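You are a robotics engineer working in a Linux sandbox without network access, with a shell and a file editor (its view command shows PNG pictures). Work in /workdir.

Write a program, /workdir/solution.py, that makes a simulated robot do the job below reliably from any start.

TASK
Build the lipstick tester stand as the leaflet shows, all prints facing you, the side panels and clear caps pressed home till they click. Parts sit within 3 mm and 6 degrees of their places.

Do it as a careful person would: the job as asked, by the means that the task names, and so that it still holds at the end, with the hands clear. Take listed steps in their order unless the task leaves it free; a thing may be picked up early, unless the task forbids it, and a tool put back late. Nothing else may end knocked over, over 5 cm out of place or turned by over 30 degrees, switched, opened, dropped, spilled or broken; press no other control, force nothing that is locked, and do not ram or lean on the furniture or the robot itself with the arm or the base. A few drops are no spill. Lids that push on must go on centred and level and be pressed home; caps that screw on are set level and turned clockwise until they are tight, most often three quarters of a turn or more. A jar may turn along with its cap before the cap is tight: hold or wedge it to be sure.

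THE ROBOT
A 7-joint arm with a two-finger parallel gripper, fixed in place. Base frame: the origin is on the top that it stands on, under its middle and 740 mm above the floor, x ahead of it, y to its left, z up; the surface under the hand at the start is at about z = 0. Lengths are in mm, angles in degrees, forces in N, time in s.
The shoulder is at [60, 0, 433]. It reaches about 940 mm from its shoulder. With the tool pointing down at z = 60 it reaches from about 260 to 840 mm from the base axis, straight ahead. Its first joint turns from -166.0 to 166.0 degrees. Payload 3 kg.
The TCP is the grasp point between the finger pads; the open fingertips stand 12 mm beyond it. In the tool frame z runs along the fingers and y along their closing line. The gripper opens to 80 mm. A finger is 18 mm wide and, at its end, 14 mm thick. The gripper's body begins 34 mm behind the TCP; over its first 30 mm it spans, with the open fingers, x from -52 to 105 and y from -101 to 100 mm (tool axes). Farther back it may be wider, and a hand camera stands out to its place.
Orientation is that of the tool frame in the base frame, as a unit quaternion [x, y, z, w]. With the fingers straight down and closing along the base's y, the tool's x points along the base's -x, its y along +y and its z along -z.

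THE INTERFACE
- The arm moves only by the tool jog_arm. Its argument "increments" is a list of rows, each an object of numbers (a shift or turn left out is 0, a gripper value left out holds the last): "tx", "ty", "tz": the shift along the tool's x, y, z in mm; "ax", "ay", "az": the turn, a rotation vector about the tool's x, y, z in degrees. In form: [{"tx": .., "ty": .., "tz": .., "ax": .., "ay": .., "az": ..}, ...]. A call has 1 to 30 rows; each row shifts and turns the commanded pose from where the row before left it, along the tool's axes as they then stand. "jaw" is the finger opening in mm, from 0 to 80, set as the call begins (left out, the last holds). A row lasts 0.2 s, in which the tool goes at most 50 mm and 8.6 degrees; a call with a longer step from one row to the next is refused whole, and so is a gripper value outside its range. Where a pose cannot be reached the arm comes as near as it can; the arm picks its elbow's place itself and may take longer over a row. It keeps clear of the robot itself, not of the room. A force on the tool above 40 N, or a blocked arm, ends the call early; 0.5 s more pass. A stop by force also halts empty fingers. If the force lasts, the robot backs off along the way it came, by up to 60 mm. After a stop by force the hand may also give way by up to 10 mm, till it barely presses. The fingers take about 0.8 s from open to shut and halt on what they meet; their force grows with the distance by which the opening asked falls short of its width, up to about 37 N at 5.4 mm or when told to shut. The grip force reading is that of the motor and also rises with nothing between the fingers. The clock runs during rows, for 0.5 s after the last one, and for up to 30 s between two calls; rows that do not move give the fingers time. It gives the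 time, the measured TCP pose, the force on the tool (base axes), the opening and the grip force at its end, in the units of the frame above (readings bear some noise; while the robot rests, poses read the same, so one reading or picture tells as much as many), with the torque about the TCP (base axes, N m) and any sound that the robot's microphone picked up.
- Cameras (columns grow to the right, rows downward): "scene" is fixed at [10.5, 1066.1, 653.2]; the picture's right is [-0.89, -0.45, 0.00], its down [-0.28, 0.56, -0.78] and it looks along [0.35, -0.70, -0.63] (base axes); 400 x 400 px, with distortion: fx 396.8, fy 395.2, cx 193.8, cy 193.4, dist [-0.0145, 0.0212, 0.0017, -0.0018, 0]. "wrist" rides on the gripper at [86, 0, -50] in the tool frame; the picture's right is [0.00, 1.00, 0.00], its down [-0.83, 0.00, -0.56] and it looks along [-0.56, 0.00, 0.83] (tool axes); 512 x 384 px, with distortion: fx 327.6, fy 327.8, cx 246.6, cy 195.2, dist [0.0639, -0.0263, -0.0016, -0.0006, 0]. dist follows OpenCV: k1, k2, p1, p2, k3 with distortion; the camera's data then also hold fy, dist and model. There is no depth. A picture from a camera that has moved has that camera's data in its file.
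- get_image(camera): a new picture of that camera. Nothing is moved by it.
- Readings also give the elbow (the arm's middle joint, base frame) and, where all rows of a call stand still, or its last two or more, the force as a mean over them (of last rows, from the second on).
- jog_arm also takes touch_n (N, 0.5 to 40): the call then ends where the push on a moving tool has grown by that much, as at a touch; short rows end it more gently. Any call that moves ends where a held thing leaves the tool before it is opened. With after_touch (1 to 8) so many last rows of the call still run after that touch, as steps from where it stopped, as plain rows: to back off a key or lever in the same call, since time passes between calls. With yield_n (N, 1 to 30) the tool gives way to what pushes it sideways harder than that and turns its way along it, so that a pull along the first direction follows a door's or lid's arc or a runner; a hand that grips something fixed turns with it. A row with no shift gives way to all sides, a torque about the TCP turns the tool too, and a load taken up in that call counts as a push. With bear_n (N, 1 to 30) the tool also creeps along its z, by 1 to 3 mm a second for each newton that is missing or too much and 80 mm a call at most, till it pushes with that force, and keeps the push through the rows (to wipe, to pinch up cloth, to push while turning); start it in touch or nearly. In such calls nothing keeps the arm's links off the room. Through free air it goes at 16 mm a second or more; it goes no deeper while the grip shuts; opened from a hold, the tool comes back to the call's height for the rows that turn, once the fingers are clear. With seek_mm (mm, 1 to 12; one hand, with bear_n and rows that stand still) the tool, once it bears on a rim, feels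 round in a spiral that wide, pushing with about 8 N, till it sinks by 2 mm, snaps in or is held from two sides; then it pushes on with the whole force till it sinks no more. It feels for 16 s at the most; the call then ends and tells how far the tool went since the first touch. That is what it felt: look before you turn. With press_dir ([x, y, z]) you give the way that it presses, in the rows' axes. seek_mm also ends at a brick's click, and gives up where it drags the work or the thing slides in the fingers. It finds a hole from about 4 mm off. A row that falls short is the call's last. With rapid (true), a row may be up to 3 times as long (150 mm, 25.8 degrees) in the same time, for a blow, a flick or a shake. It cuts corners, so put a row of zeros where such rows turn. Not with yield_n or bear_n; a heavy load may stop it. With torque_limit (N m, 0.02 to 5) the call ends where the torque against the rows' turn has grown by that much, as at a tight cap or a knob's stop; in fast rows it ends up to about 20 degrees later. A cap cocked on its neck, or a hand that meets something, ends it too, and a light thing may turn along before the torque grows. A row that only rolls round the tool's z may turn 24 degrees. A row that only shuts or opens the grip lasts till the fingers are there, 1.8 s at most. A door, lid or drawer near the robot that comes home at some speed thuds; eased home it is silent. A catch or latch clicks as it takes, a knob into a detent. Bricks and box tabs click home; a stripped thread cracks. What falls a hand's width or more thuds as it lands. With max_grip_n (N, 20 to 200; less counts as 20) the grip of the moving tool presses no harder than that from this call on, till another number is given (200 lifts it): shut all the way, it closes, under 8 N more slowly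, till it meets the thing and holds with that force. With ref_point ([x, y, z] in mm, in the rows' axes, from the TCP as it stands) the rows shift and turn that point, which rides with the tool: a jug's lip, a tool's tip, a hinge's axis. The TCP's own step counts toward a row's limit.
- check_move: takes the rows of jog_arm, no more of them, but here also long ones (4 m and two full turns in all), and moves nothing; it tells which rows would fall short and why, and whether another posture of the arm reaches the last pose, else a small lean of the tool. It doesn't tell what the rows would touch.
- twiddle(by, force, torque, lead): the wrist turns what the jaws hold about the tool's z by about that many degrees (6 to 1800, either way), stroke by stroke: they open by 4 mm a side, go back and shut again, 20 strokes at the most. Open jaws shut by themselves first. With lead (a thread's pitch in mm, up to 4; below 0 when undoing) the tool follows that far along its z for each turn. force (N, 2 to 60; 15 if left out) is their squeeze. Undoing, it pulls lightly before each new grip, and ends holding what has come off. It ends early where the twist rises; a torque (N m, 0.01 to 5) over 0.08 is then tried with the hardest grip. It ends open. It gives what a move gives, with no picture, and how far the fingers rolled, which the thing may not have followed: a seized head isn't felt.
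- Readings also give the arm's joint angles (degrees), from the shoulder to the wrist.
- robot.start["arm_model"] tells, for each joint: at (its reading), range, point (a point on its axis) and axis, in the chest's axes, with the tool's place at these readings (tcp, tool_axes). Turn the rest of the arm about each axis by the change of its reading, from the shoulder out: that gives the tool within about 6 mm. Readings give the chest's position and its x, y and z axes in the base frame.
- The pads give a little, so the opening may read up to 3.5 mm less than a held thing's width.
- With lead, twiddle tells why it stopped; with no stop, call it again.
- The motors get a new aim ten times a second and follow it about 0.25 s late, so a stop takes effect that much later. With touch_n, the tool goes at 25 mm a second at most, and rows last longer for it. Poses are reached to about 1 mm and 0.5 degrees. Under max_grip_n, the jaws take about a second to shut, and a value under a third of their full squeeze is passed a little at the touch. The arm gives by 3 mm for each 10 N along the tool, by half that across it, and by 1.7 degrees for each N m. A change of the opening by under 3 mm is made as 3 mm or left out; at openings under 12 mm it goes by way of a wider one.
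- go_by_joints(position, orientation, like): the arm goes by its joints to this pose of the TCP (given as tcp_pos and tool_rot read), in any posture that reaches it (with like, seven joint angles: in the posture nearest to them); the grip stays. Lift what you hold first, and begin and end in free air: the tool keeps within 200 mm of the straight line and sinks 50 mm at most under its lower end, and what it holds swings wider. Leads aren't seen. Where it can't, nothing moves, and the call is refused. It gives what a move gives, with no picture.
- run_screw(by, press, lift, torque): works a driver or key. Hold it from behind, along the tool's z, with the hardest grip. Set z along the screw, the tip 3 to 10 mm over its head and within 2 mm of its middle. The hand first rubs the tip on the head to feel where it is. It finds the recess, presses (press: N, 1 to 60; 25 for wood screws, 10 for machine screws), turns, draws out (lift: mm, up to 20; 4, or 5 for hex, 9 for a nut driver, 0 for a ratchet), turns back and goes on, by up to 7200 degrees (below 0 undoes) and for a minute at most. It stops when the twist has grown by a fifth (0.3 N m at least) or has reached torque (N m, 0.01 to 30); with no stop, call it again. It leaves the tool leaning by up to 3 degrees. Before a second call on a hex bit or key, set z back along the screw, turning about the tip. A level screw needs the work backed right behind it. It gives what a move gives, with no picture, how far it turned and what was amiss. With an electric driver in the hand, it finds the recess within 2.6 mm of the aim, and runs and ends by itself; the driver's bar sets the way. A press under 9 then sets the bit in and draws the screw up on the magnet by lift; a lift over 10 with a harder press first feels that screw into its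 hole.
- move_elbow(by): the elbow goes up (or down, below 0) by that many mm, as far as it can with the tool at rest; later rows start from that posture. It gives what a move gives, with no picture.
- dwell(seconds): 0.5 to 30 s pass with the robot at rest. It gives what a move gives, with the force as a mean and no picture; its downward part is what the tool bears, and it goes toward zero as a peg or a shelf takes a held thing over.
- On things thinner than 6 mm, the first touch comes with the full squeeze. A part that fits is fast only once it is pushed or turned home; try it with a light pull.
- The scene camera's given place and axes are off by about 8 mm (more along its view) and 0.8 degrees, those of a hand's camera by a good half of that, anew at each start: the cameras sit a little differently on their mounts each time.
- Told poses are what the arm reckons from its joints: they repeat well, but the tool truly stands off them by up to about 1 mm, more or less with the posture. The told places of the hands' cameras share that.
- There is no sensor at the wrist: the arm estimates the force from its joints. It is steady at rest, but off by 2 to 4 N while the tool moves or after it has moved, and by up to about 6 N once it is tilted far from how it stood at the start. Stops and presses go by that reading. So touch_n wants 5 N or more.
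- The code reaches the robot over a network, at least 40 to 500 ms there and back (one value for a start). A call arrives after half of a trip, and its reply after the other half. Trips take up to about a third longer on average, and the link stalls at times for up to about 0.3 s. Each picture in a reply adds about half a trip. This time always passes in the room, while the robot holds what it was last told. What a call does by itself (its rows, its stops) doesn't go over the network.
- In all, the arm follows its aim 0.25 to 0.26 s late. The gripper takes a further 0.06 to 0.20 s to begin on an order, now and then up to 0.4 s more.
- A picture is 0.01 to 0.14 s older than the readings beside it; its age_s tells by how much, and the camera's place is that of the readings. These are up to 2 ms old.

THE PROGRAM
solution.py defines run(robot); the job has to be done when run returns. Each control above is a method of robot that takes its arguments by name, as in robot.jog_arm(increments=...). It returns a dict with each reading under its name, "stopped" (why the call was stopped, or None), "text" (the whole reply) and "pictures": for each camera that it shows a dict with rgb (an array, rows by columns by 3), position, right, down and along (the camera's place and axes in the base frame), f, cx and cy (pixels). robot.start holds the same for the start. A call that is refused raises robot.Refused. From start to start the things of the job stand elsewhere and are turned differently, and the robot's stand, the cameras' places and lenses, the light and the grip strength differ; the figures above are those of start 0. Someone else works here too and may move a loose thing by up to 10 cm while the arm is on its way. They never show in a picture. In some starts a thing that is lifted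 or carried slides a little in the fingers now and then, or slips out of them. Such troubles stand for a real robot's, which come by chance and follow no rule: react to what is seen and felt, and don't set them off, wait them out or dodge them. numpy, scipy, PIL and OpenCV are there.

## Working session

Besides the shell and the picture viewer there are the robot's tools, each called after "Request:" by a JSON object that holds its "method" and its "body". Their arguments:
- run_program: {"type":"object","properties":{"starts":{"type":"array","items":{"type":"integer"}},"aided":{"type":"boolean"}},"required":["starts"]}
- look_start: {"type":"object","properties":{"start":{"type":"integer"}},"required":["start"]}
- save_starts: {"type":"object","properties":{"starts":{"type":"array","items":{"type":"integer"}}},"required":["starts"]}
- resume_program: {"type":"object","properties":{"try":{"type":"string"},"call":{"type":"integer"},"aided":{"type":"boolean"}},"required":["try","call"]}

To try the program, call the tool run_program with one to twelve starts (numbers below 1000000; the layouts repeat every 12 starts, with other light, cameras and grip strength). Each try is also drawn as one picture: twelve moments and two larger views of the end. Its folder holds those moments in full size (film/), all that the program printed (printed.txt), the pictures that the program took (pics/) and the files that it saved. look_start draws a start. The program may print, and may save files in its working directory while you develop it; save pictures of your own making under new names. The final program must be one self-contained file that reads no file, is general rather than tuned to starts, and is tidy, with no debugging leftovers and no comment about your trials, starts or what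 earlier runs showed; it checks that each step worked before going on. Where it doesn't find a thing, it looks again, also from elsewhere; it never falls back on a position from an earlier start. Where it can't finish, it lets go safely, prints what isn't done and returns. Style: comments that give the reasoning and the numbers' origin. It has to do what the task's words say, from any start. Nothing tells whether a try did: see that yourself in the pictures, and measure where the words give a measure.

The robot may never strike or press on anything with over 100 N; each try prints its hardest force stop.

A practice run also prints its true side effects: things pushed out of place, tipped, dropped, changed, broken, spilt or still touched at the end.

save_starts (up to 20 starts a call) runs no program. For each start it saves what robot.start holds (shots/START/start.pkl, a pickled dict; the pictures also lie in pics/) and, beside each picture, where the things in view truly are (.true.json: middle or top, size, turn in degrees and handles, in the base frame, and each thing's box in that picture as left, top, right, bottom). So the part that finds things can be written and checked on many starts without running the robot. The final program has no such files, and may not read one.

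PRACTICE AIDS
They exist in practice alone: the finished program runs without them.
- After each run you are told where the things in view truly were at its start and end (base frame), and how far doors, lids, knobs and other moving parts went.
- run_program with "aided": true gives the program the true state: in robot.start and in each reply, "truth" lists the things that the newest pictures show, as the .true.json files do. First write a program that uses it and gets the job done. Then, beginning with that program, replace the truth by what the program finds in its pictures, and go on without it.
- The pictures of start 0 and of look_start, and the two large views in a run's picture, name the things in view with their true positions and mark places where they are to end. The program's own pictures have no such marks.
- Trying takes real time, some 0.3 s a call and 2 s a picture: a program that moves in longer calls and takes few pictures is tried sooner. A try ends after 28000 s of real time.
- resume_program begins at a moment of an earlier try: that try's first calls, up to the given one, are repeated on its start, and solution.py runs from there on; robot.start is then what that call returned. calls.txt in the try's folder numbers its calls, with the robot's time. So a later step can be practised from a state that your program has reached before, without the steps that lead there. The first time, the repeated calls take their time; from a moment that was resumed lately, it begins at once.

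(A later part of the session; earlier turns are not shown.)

View /workdir/runs/002_start1/pics/000_scene.png

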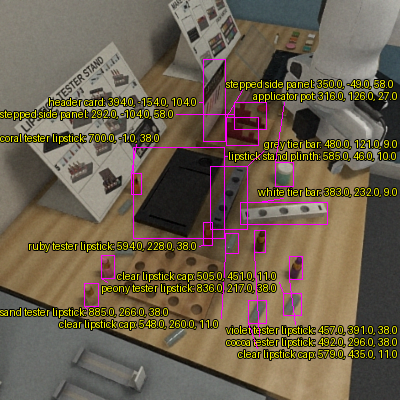

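```bash
cd /workdir; cat > lib0.py <<'E'
import numpy as np, pickle, os
from scipy.spatial.transform import Rotation as Rot
def pose(r): return np.array(r['tcp_pos'],float), Rot.from_quat(r['tool_rot']).as_matrix()
def unit(v): v=np.array(v,float); return v/np.linalg.norm(v)
def rows_to(p0,R0,p1,R1,step=45,turn=8):
    rv=Rot.from_matrix(R0.T@R1).as_rotvec(degrees=True)
    n=int(max(1,np.ceil(np.linalg.norm(p1-p0)/step),np.ceil(np.linalg.norm(rv)/turn)))
    rows=[]
    for i in range(n):
        R=R0@Rot.from_rotvec(rv*i/n,degrees=True).as_matrix()
        t=R.T@(p1-p0)/n
        rows.append(dict(zip(('tx','ty','tz','ax','ay','az'),map(float,[*t,*(rv/n)]))))
    return rows
class B:
    def __init__(s,robot): s.robot=robot; s.r=robot.start; s.n=0
    def go(s,p,R,step=45,**k):
        p0,R0=pose(s.r); rows=rows_to(p0,R0,np.array(p,float),R,step)
        for i in range(0,len(rows),30):
            s.r=s.robot.jog_arm(increments=rows[i:i+30],**k)
        p1,R1=pose(s.r)
        print('go',np.round(p,1),'err',np.round(p1-p,1),np.round(Rot.from_matrix(R1@R.T).as_rotvec(degrees=True),2),s.r['stopped'],s.r['joint angles'],list(s.r.get('pictures',{})),s.r['time'])
        return s.r
    def snap(s,name,cam='wrist'):
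        r=s.robot.get_image(camera=cam)
        pickle.dump((r,{k:v for k,v in s.r.items() if k!='pictures'}),open(name+'.pkl','wb'))
        return r
CAM=np.array([86,0,-50.]); 
def Rtool(yaw,tilt=0):
    # yaw: direction the camera looks (outward); tilt: fingers lean outward
    return Rot.from_euler('z',yaw,degrees=True).as_matrix()@Rot.from_euler('y',-tilt,degrees=True).as_matrix()@np.diag([-1.,1,-1])
def view(target,dist,yaw,tilt):
    R=Rtool(yaw,tilt); al=R@unit([-0.5626,0,0.8268])
    return np.array(target,float)-al*dist-R@CAM,R
E
cat > solution.py <<'E'
import sys,os
print(os.getcwd(),os.listdir('.'),os.path.exists('/workdir/lib0.py'))
E
cat lib0.py >> solution.py
cat >> solution.py <<'E'
def run(robot):
    b=B(robot)
    print(dir(robot))
    p,R=view([610,295,130],380,0,20); b.go(p,R); r=b.snap('a0'); print(r['text'],r.keys()); print(b.r['text'])
    k=1
    for tg in ([665,430,210],[665,295,210],[665,160,210],[610,430,130],[610,295,130],[610,160,130],[560,400,55],[560,190,55]):
        p,R=view(tg,175,0,15); b.go(p,R); b.snap(f'a{k}'); k+=1
E
```

```text
(no output)
```

Request:
{"method": "run_program", "body": {"starts": [0], "aided": true}}

```text
start 0: the program ran to its end; ended at 16 s after 18 calls; force stops 0; side effects: none; picture: runs/003_start0/film.png
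truly, at the start (base frame, mm): lipstick stand plinth middle [381.0, 347.0, 10.0], turned -90.0 degrees; white tier bar middle [198.0, 327.0, 9.0], turned -88.0 degrees; ruby tester lipstick middle [164.0, 555.0, 38.0], turned 131.0 degrees; coral tester lipstick middle [135.0, 652.0, 38.0], turned 151.0 degrees; peony tester lipstick middle [482.0, 523.0, 38.0], turned -24.0 degrees; grey tier bar middle [255.0, 350.0, 9.0], turned -90.0 degrees; violet tester lipstick middle [76.0, 707.0, 38.0], turned 88.0 degrees; cocoa tester lipstick middle [434.0, 535.0, 38.0], turned 35.0 degrees; sand tester lipstick middle [280.0, 711.0, 38.0], turned -133.0 degrees; header card middle [383.0, 53.0, 104.0], turned -91.0 degrees; applicator pot middle [141.0, 489.0, 27.0], turned 25.0 degrees; stepped side panel middle [277.0, 96.0, 58.0], turned -91.0 degrees; stepped side panel middle [275.0, 16.0, 58.0], turned -91.0 degrees; clear lipstick cap middle [130.0, 401.0, 11.0], turned 172.0 degrees; clear lipstick cap middle [482.0, 402.0, 11.0], turned -71.0 degrees; clear lipstick cap middle [534.0, 572.0, 11.0], turned -161.0 degrees
truly, at the end (base frame, mm): lipstick stand plinth middle [381.0, 347.0, 10.0], turned -90.0 degrees; white tier bar middle [198.0, 327.0, 9.0], turned -88.0 degrees; ruby tester lipstick middle [164.0, 555.0, 38.0], turned 131.0 degrees; coral tester lipstick middle [135.0, 652.0, 38.0], turned 151.0 degrees; peony tester lipstick middle [482.0, 523.0, 38.0], turned -24.0 degrees; grey tier bar middle [255.0, 350.0, 9.0], turned -90.0 degrees; violet tester lipstick middle [76.0, 707.0, 38.0], turned 88.0 degrees; cocoa tester lipstick middle [434.0, 535.0, 38.0], turned 35.0 degrees; sand tester lipstick middle [280.0, 711.0, 38.0],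 turned -133.0 degrees; header card middle [383.0, 53.0, 104.0], turned -91.0 degrees; applicator pot middle [141.0, 489.0, 27.0], turned 25.0 degrees; stepped side panel middle [277.0, 96.0, 58.0], turned -91.0 degrees; stepped side panel middle [275.0, 16.0, 58.0], turned -91.0 degrees; clear lipstick cap middle [130.0, 401.0, 11.0], turned 172.0 degrees; clear lipstick cap middle [482.0, 402.0, 11.0], turned -71.0 degrees; clear lipstick cap middle [534.0, 572.0, 11.0], turned -161.0 degrees
/workdir/runs/003_start0 ['.link', 'solution.py', 'printed.txt', 'pics'] True
['Refused', '__class__', '__delattr__', '__dict__', '__dir__', '__doc__', '__eq__', '__firstlineno__', '__format__', '__ge__', '__getattr__', '__getattribute__', '__getstate__', '__gt__', '__hash__', '__init__', '__init_subclass__', '__le__', '__lt__', '__module__', '__ne__', '__new__', '__reduce__', '__reduce_ex__', '__repr__', '__setattr__', '__sizeof__', '__static_attributes__', '__str__', '__subclasshook__', '__weakref__', '_answer', '_n', 'start']
go [399.6 295.  334.5] err [ 0.2 -0.5 -0.2] [ 0.04 -0.04 -0.23] None [26.7, -13.6, 16.0, 153.8, -22.6, 26.1, 62.2] [] 1.2
taken dict_keys(['stopped', 'text', 'taken', 'truth', 'pictures'])
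time: 1.2
tcp_pos: [399.8, 294.5, 334.3]
tool_rot: [0.002, 0.985, 0.0, 0.174]
ft_force: [1.9, 1.9, 1.0]
torque: [0.11, 0.17, 0.04]
width: 80.1
finger_force: 0.1
joint angles: [26.7, -13.6, 16.0, 153.8, -22.6, 26.1, 62.2]
elbow: [51.9, 21.9, 759.0]
joints allow a turn about the tool's z of: [100.0, -280.0]
chest position: [0.2, -0.2, 433.1]
chest axes: [[1.0, 0.0, 0.0], [0.0, 1.0, 0.0], [0.0, 0.0, 1.0]]
go [628.5 430.  298.2] err [ 0.2  0.5 -0. ] [-0.23  0.3  -0.03] None [25.6, 32.6, 14.9, 96.5, -25.5, 42.8, 55.0] [] 3.2
go [628.5 295.  298.2] err [-0.2  0.3 -0.5] [ 0.44 -0.29  0.17] None [14.3, 20.5, 14.1, 116.6, -22.2, 31.5, 44.6] [] 4.7
go [628.5 160.  298.2] err [ 0.  -0.8  1.2] [-0.16 -0.06  0.33] None [2.8, 12.7, 12.8, 128.4, -15.8, 25.5, 28.0] [] 6.3
go [573.5 430.  218.2] err [ 0.9  1.1 -0.6] [-0.08  0.05 -0.24] None [31.3, 33.8, 9.9, 107.1, -29.9, 31.3, 63.9] [] 8.7
go [573.5 295.  218.2] err [ 0.3 -0.5  0.3] [ 0.14  0.05 -0.21] None [21.0, 23.1, 7.8, 126.0, -30.2, 20.1, 55.4] [] 10.3
go [573.5 160.  218.2] err [0.  0.6 0.2] [ 0.11 -0.06  0.01] None [8.0, 16.7, 6.8, 138.1, -27.5, 12.0, 40.5] [] 11.8
go [523.5 400.  143.2] err [-0.4 -0.7 -2. ] [-0.36  0.07  0.07] None [36.9, 35.9, 2.7, 117.4, -36.8, 18.9, 73.0] [] 13.8
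go [523.5 190.  143.2] err [ 0.1 -0.7 -0.2] [ 0.11 -0.06  0.01] None [24.6, 25.8, -8.4, 139.3, -48.8, 1.0, 66.1] [] 15.6
```

```bash
cd /workdir; ls runs/003_start0 runs/003_start0/pics runs/003_start0/film; cat runs/003_start0/calls.txt | cut -c1-200 | head -5; python3 -c "
import cv2,numpy as np,pickle
ims=[pickle.load(open(f'runs/003_start0/a{i}.pkl','rb'))[0]['pictures']['wrist']['rgb'][::-1,::-1,::-1] for i in range(9)]
ims=[cv2.resize(i,None,fx=2,fy=2,interpolation=cv2.INTER_CUBIC) for i in ims]
cv2.imwrite('v/l0.png',np.vstack([np.hstack(ims[0:2]),np.hstack(ims[2:4])]))
cv2.imwrite('v/l1.png',np.vstack([np.hstack(ims[4:6]),np.hstack([ims[6],ims[8]])]))
cv2.imwrite('v/l2.png',ims[7])
"
```

```text
runs/003_start0:
a0.pkl
a1.pkl
a2.pkl
a3.pkl
a4.pkl
a5.pkl
a6.pkl
a7.pkl
a8.pkl
calls.txt
film
film.png
pics
printed.txt
solution.py

runs/003_start0/film:
00_0s.png
01_0s.png
02_6s.png
03_6s.png
04_6s.png
05_6s.png
06_12s.png
07_12s.png
08_12s.png
09_12s.png
10_16s.png
11_16s.png

runs/003_start0/pics:
000_scene.json
000_scene.png
000_wrist.json
000_wrist.png
002_wrist.json
002_wrist.png
004_wrist.json
004_wrist.png
006_wrist.json
006_wrist.png
009_wrist.json
009_wrist.png
011_wrist.json
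011_wrist.png
013_wrist.json
013_wrist.png
016_wrist.json
016_wrist.png
018_wrist.json
018_wrist.png
020_wrist.json
020_wrist.png
1 1.2 s jog_arm
2 1.3 s get_image
3 3.2 s jog_arm
4 3.3 s get_image
5 4.7 s jog_arm
```

View /workdir/v/l0.png

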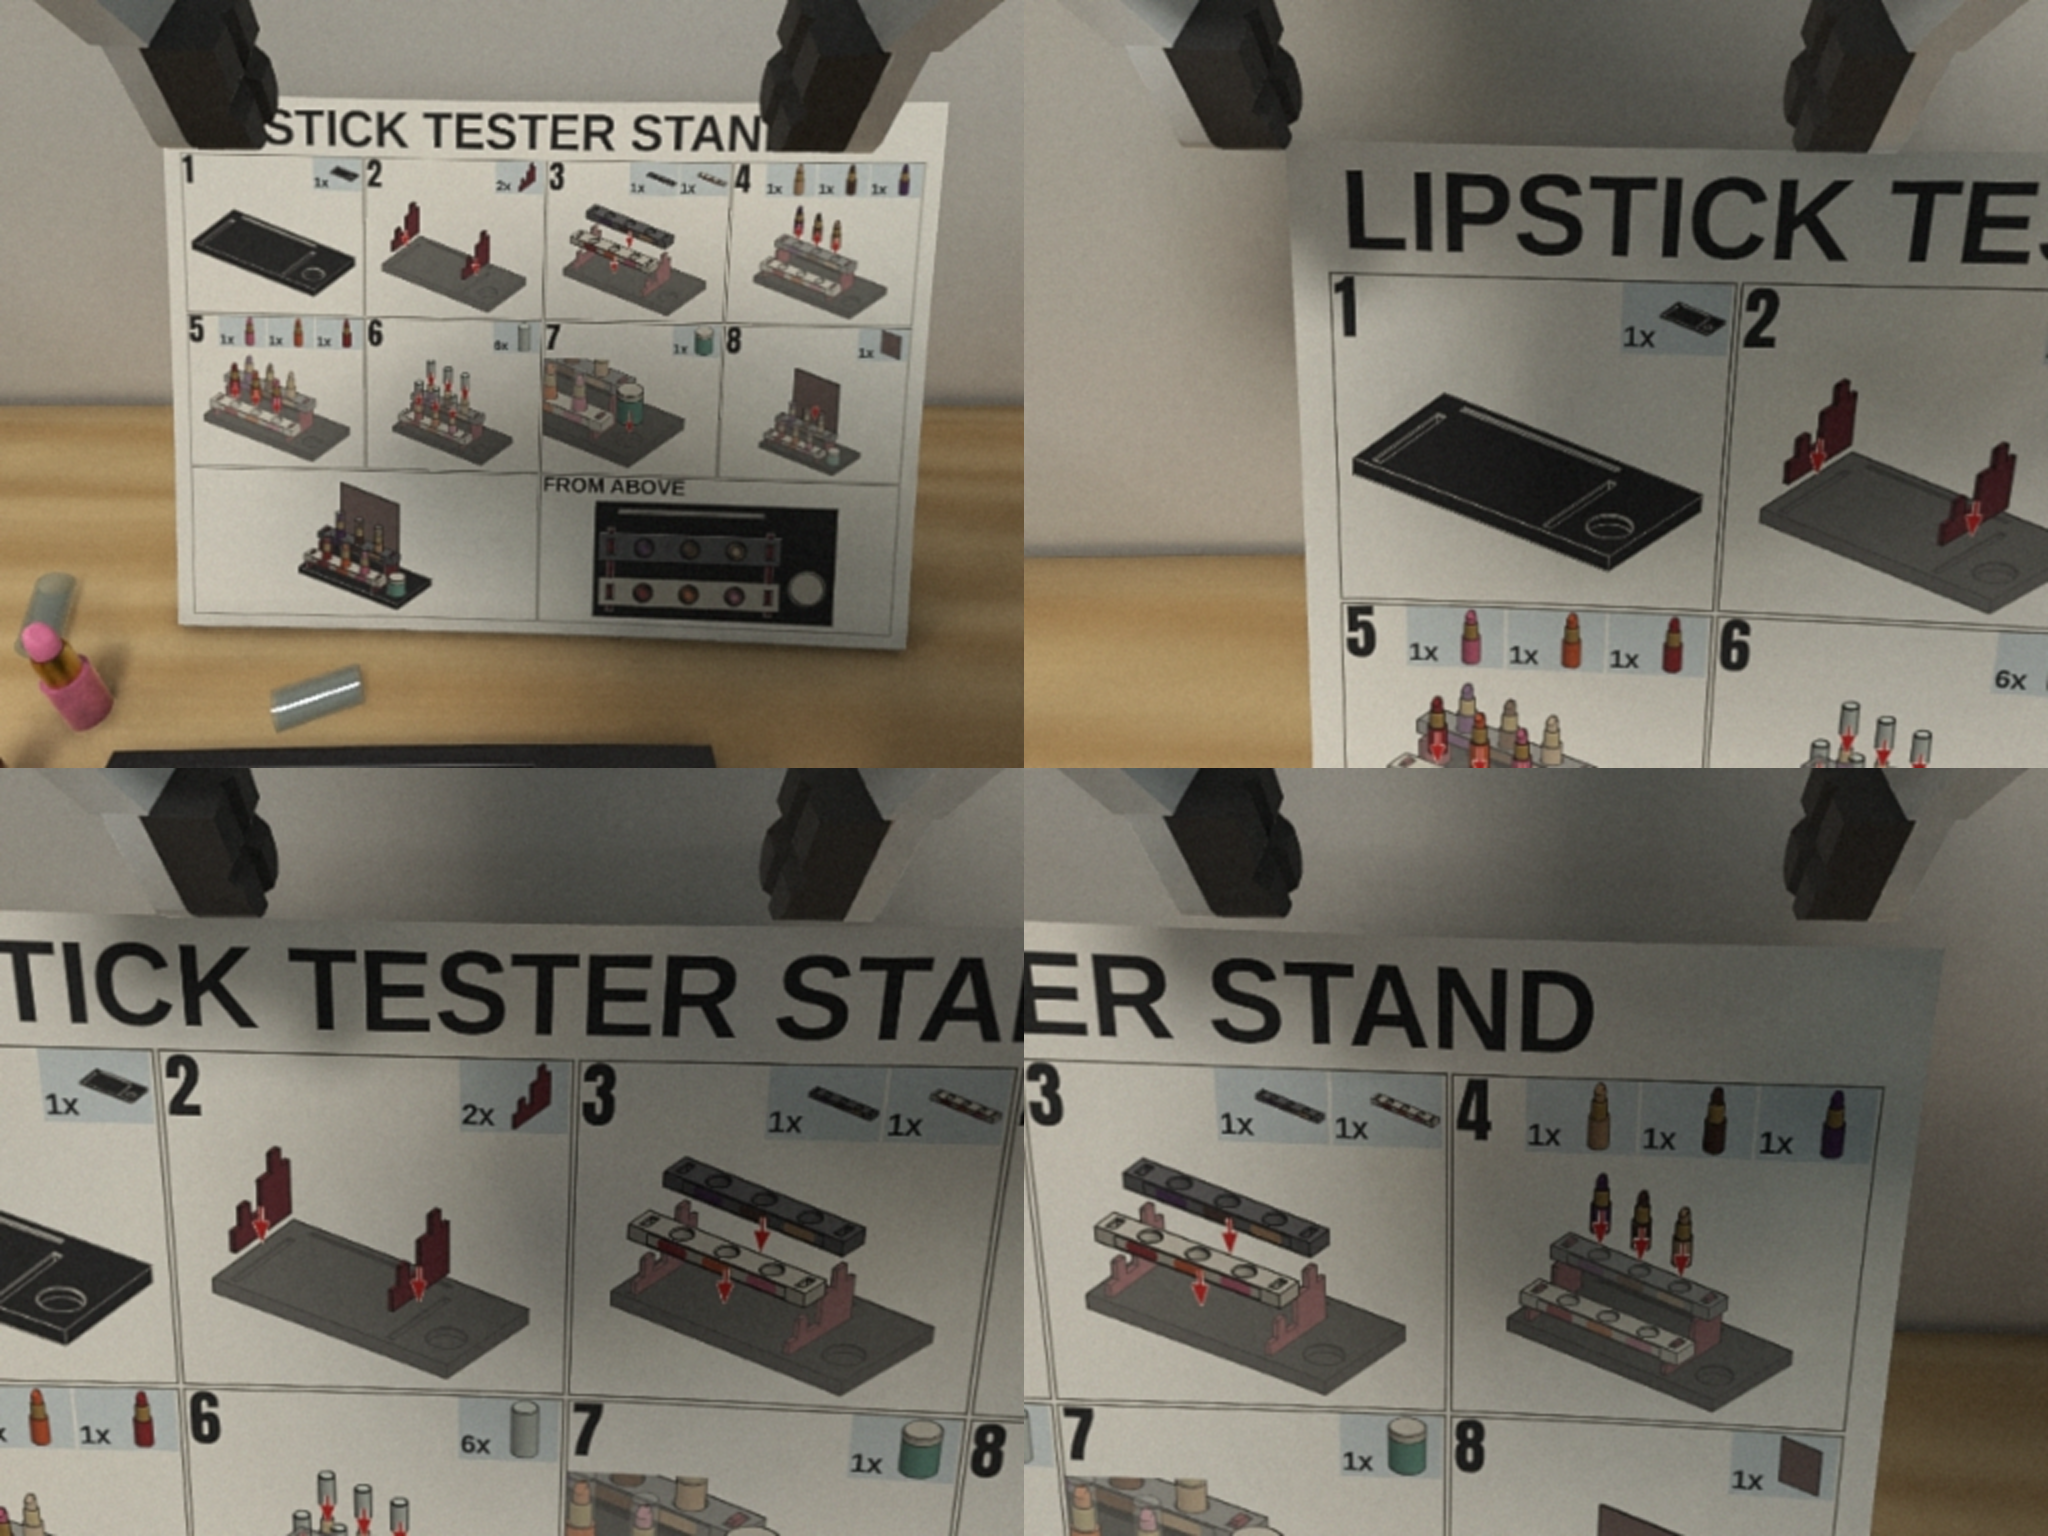

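View /workdir/v/l1.png

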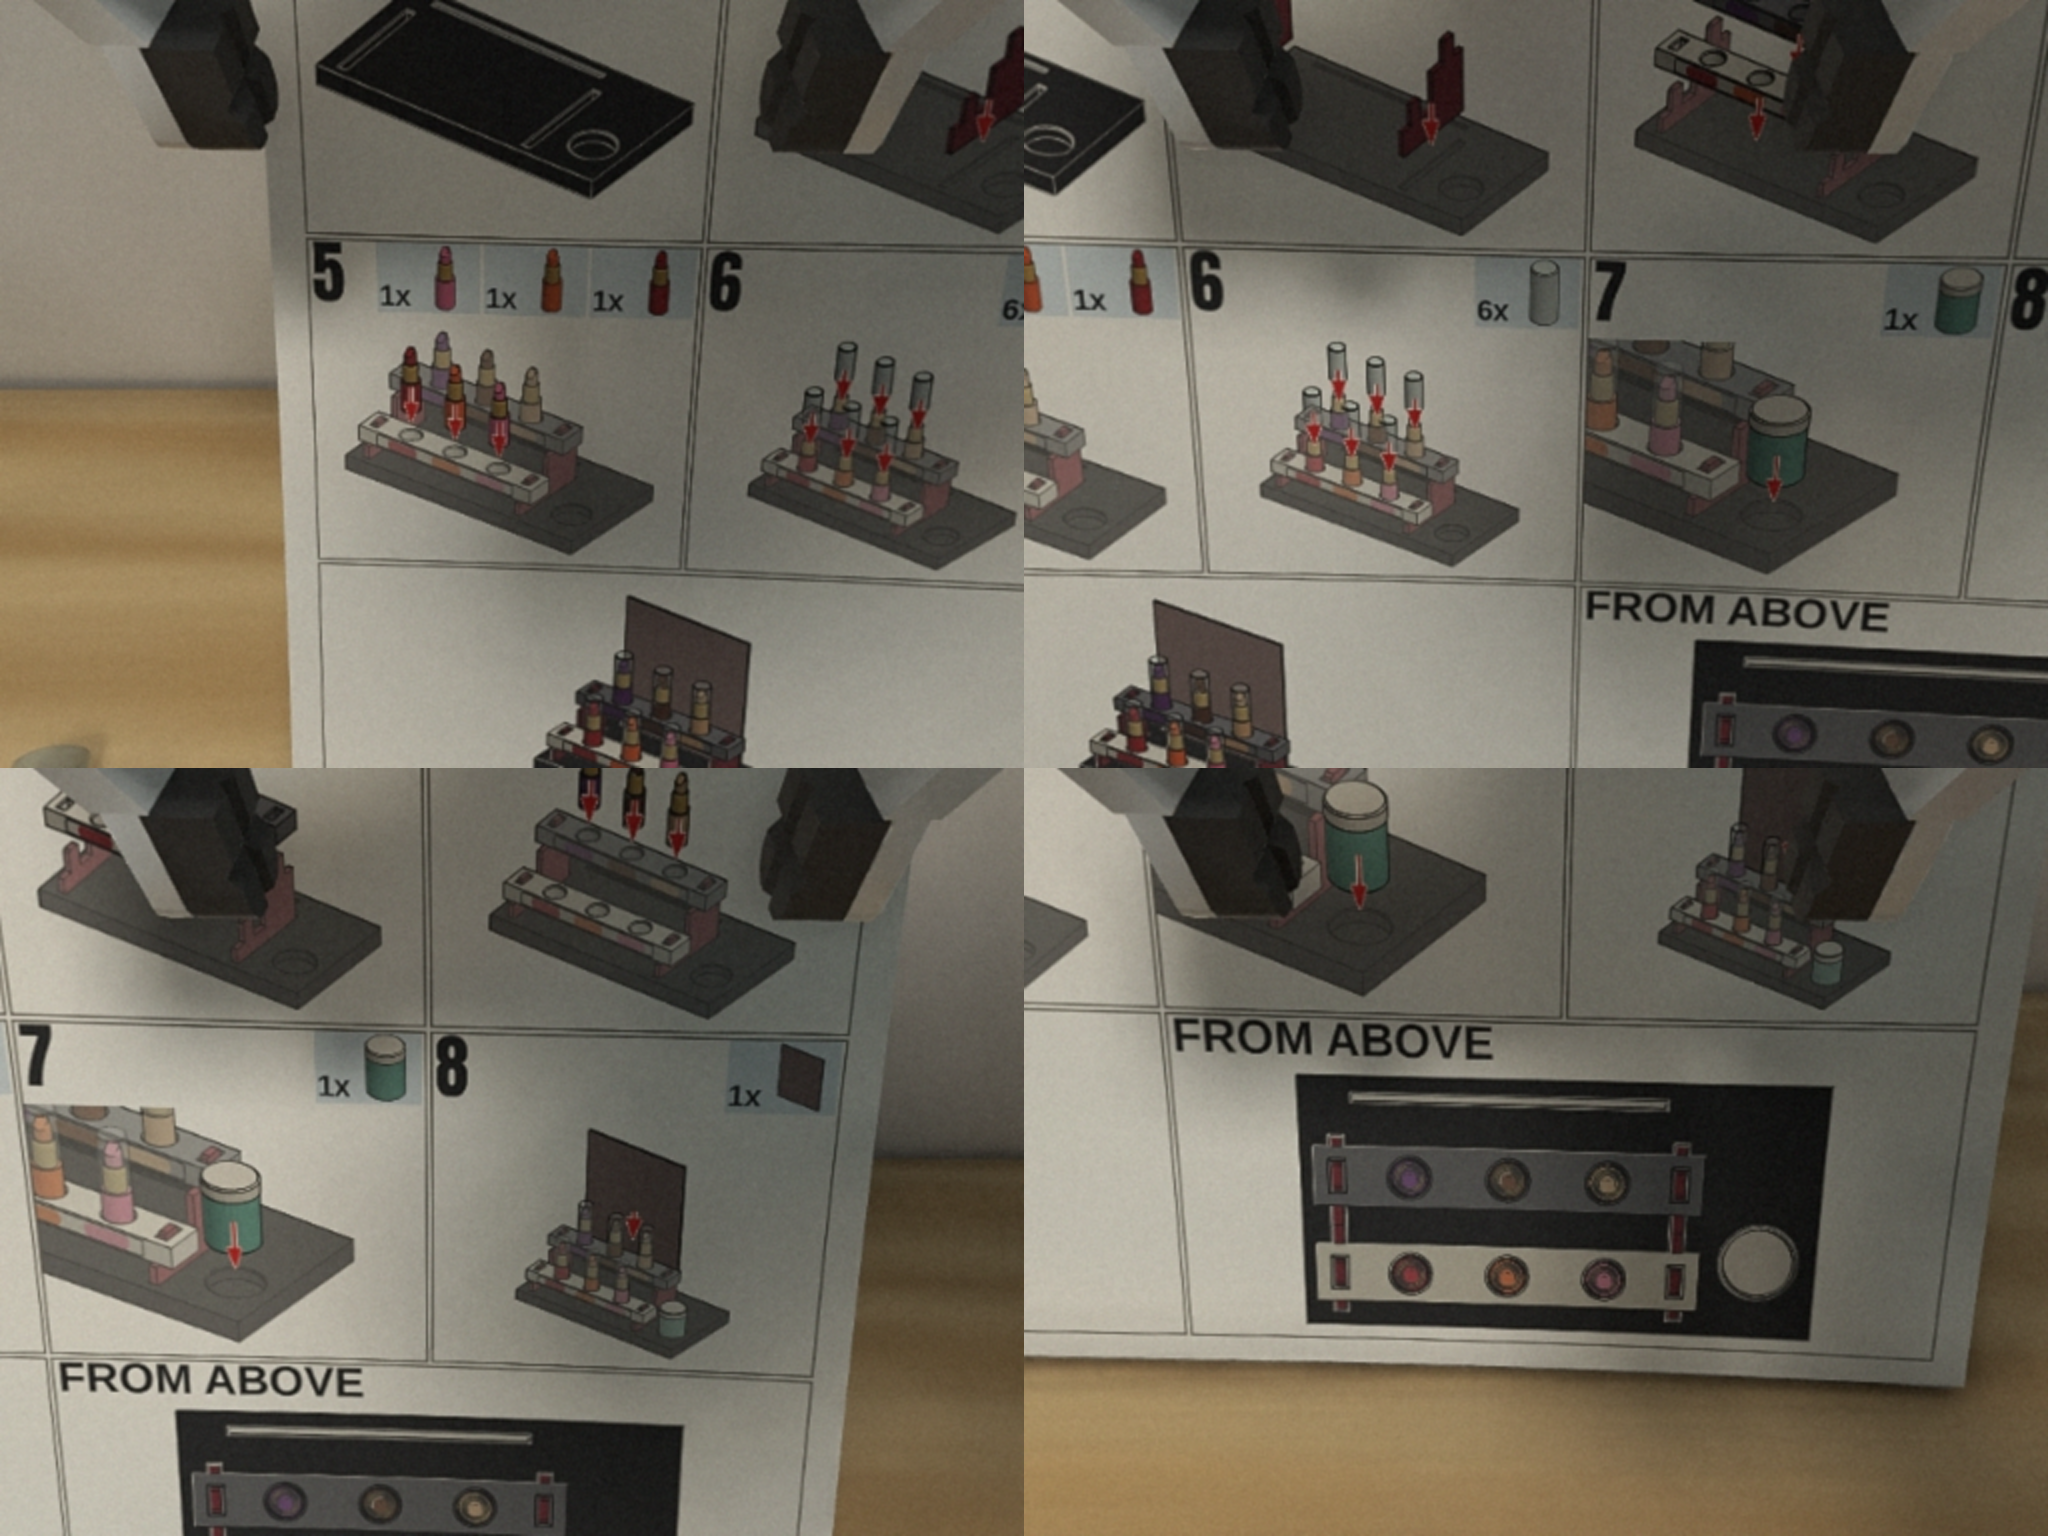

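```bash
cd /workdir; cat > solution.py <<'E'
import sys
sys.path.insert(0,'/workdir')
from lib0 import *
def run(robot):
    b=B(robot); k=0
    V=[([381,347,20],330,0,-34),([381,347,20],300,60,-25),([381,347,20],300,-50,-10),([381,347,20],260,0,0),
       ([381,440,20],170,0,-20),([381,260,20],170,0,-20),
       ([276,96,50],230,-90,0),([276,96,50],200,-90,20),([300,60,50],330,-60,-25),
       ([226,340,10],260,0,-34),([226,340,10],260,20,0),([226,340,10],300,90,-20),
       ([130,401,10],150,82,-20),([130,401,10],150,172,0),([141,489,30],190,70,0),([164,555,38],170,70,15),
       ([330,600,20],330,60,-25),([534,572,10],150,19,0),([534,572,10],150,19,-30),([534,572,10],150,109,-20)]
    for tg,d,yaw,tilt in V:
        p,R=view(tg,d,yaw,tilt)
        p0,R0=pose(b.r)
        if np.linalg.norm(p-p0)>100:
            b.go([*p0[:2],max(p0[2],260)],R0); b.go([*p[:2],max(p[2],260)],R)
        b.go(p,R); b.snap(f'a{k}'); k+=1
E
cat > show.py <<'E'
import cv2,numpy as np,pickle,sys
def load(f):
    r=pickle.load(open(f,'rb'))[0]; return list(r['pictures'].values())[0]
def grid(ims,cols,out,s=1,gamma=1):
    ims=[cv2.resize(i,None,fx=s,fy=s,interpolation=cv2.INTER_CUBIC) for i in ims]
    h=max(i.shape[0] for i in ims);w=max(i.shape[1] for i in ims)
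    ims=[cv2.copyMakeBorder(i,0,h-i.shape[0],0,w-i.shape[1],cv2.BORDER_CONSTANT) for i in ims]
    while len(ims)%cols: ims.append(ims[0]*0)
    g=np.vstack([np.hstack(ims[i:i+cols]) for i in range(0,len(ims),cols)])
    if gamma!=1: g=(255*(g/255.)**gamma).astype(np.uint8)
    cv2.imwrite(out,g)
if __name__=='__main__':
    d,out,cols,s=sys.argv[1:5]
    grid([np.ascontiguousarray(load(f'{d}/{n}.pkl')['rgb'][:,:,::-1]) for n in sys.argv[5:]],int(cols),out,float(s),0.75)
E
```

```text
(no output)
```

Request:
{"method": "run_program", "body": {"starts": [0], "aided": true}}

```text
start 0: the program ran to its end; ended at 69 s after 62 calls; force stops 0; side effects: none; picture: runs/004_start0/film.png
truly, at the start (base frame, mm): lipstick stand plinth middle [381.0, 347.0, 10.0], turned -90.0 degrees; white tier bar middle [198.0, 327.0, 9.0], turned -88.0 degrees; ruby tester lipstick middle [164.0, 555.0, 38.0], turned 131.0 degrees; coral tester lipstick middle [135.0, 652.0, 38.0], turned 151.0 degrees; peony tester lipstick middle [482.0, 523.0, 38.0], turned -24.0 degrees; grey tier bar middle [255.0, 350.0, 9.0], turned -90.0 degrees; violet tester lipstick middle [76.0, 707.0, 38.0], turned 88.0 degrees; cocoa tester lipstick middle [434.0, 535.0, 38.0], turned 35.0 degrees; sand tester lipstick middle [280.0, 711.0, 38.0], turned -133.0 degrees; header card middle [383.0, 53.0, 104.0], turned -91.0 degrees; applicator pot middle [141.0, 489.0, 27.0], turned 25.0 degrees; stepped side panel middle [277.0, 96.0, 58.0], turned -91.0 degrees; stepped side panel middle [275.0, 16.0, 58.0], turned -91.0 degrees; clear lipstick cap middle [130.0, 401.0, 11.0], turned 172.0 degrees; clear lipstick cap middle [482.0, 402.0, 11.0], turned -71.0 degrees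; clear lipstick cap middle [534.0, 572.0, 11.0], turned -161.0 degrees
truly, at the end (base frame, mm): lipstick stand plinth middle [381.0, 347.0, 10.0], turned -90.0 degrees; white tier bar middle [198.0, 327.0, 9.0], turned -88.0 degrees; ruby tester lipstick middle [164.0, 555.0, 38.0], turned 131.0 degrees; coral tester lipstick middle [135.0, 652.0, 38.0], turned 151.0 degrees; peony tester lipstick middle [482.0, 523.0, 38.0], turned -24.0 degrees; grey tier bar middle [255.0, 350.0, 9.0], turned -90.0 degrees; violet tester lipstick middle [76.0, 707.0, 38.0], turned 88.0 degrees; cocoa tester lipstick middle [434.0, 535.0, 38.0], turned 35.0 degrees; sand tester lipstick middle [280.0, 711.0, 38.0], turned -133.0 degrees; header card middle [383.0, 53.0, 104.0], turned -91.0 degrees; applicator pot middle [141.0, 489.0, 27.0], turned 25.0 degrees; stepped side panel middle [277.0, 96.0, 58.0], turned -91.0 degrees; stepped side panel middle [275.0, 16.0, 58.0], turned -91.0 degrees; clear lipstick cap middle [130.0, 401.0, 11.0], turned 172.0 degrees; clear lipstick cap middle [482.0, 402.0, 11.0], turned -71.0 degrees; clear lipstick cap middle [534.0, 572.0, 11.0], turned -161.0 degrees
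[-9.6, -49.3, 58.9, 173.6, 44.7, 54.2, 84.8] [] 33.2
go [268.3 340.  260. ] err [ 0.3  0.3 -0.2] [ 0.29 -0.17  0.15] None [-9.9, 8.3, 58.5, 141.1, 21.4, 59.2, 34.4] [] 36.2
go [268.3 340.  180.5] err [-0.8 -0.3 -0.4] [-0.21  0.44 -0.3 ] None [-1.9, 24.6, 48.9, 141.3, 9.2, 46.3, 40.8] [] 37.3
go [267.5 339.7 260. ] err [-0.4 -0.4  0.1] [ 0.04 -0.47 -0.25] None [-10.0, 7.8, 58.6, 141.4, 22.0, 59.3, 34.9] [] 38.4
go [169.4 319.4 260. ] err [-0.2 -0.1  1.4] [-0.11 -0.02  0.17] None [15.3, -33.1, 65.9, 163.7, 47.8, 42.2, 17.6] [] 40.1
go [169.4 319.4 175. ] err [ 0.2 -0.6 -0.1] [0.11 0.02 0.17] None [-28.8, -13.4, 112.2, 163.3, 48.2, 16.8, 16.9] [] 41.4
go [226.  330.  224.4] err [ 0.8  0.4 -0.3] [-0.03 -0.15  0.11] None [-33.4, -12.8, 101.9, 149.1, 6.5, 46.9, -28.5] [] 44.2
go [226.8 330.4 260. ] err [-0.5  0.5 -0.4] [ 0.08  0.08 -0.01] None [-8.8, -12.2, 76.7, 148.6, 4.7, 52.6, -27.8] [] 45.4
go [133.7 427.6 260. ] err [ 0.1 -0.4  0.1] [ 0.    0.12 -0.18] None [-31.7, -18.8, 111.9, 134.4, 18.7, 60.5, -16.0] [] 46.8
go [133.7 427.6  79. ] err [0.2 0.1 0.1] [-0.23  0.25 -0.03] None [-53.8, -44.8, 139.8, 128.6, 43.8, 46.2, -31.4] [] 48.4
go [128.4 401.2  84. ] err [-0.   0.2  0.4] [ 0.43 -0.37  0.2 ] None [-64.4, -33.2, 157.3, 143.3, 66.3, 12.8, -141.6] [] 51.6
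go [133.9 469.4 137.1] err [ 0.6  0.4 -0.6] [-0.36  0.31 -0.52] None [-38.5, -42.2, 127.1, 134.5, 65.3, 36.5, -32.8] [] 55.0
go [152.8 524.2 123. ] err [-1.2  0.2 -0.2] [ 0.04 -0.3   0.33] None [-46.4, -45.9, 136.7, 127.5, 85.4, 21.1, -49.2] [] 56.2
go [151.6 524.4 260. ] err [ 1.3 -0.7  0.1] [0. 0. 0.] None [-25.3, -31.5, 110.4, 136.3, 57.6, 28.2, -29.3] [] 57.8
go [331.9 603.3 264.1] err [-0.5  0.9 -0.2] [-0.28  0.03 -0.12] None [-84.0, -61.3, 126.4, 66.2, 41.3, 98.1, -13.6] [] 59.6
go [331.9 603.3 264.1] err [ 0.5 -0.4 -0.5] [-0.08  0.14 -0.16] None [-83.8, -61.0, 126.3, 66.9, 41.4, 97.7, -13.9] [] 60.4
go [332.4 602.9 263.6] err [0. 0. 0.] [0. 0. 0.] None [-83.8, -61.0, 126.3, 66.9, 41.4, 97.7, -13.9] [] 61.4
go [535.5 572.5 260. ] err [ 0.9  1.  -0.1] [0.11 0.02 0.34] None [-93.1, -65.2, 118.7, 71.3, 56.1, 73.8, 7.6] [] 63.2
go [535.5 572.5  84. ] err [-0.9  1.4 -0.3] [ 0.11  0.02 -0.11] None [-98.6, -79.8, 128.0, 65.2, 62.0, 61.6, 8.1] [] 64.8
go [570.3 584.5  73.3] err [-22.   -6.9   7. ] [  5.9  -17.51  -0.24] None [-119.7, -91.8, 129.9, 25.7, 57.7, 83.0, 20.2] [] 66.9
go [525.3 597.4  79. ] err [ 20.3 -20.8   0.8] [  8.17  -3.73 -85.99] None [-119.9, -91.8, 130.5, 25.1, 56.4, 83.6, 16.8] [] 68.9
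```

```bash
cd /workdir; python3 show.py runs/004_start0 v/a.png 3 1.3 a0 a1 a2 a3 a4 a5 a6 a7 a8;  python3 show.py runs/004_start0 v/b.png 3 1.3 a9 a10 a11 a12 a13 a14 a15 a16 a17
```

```text
(no output)
```

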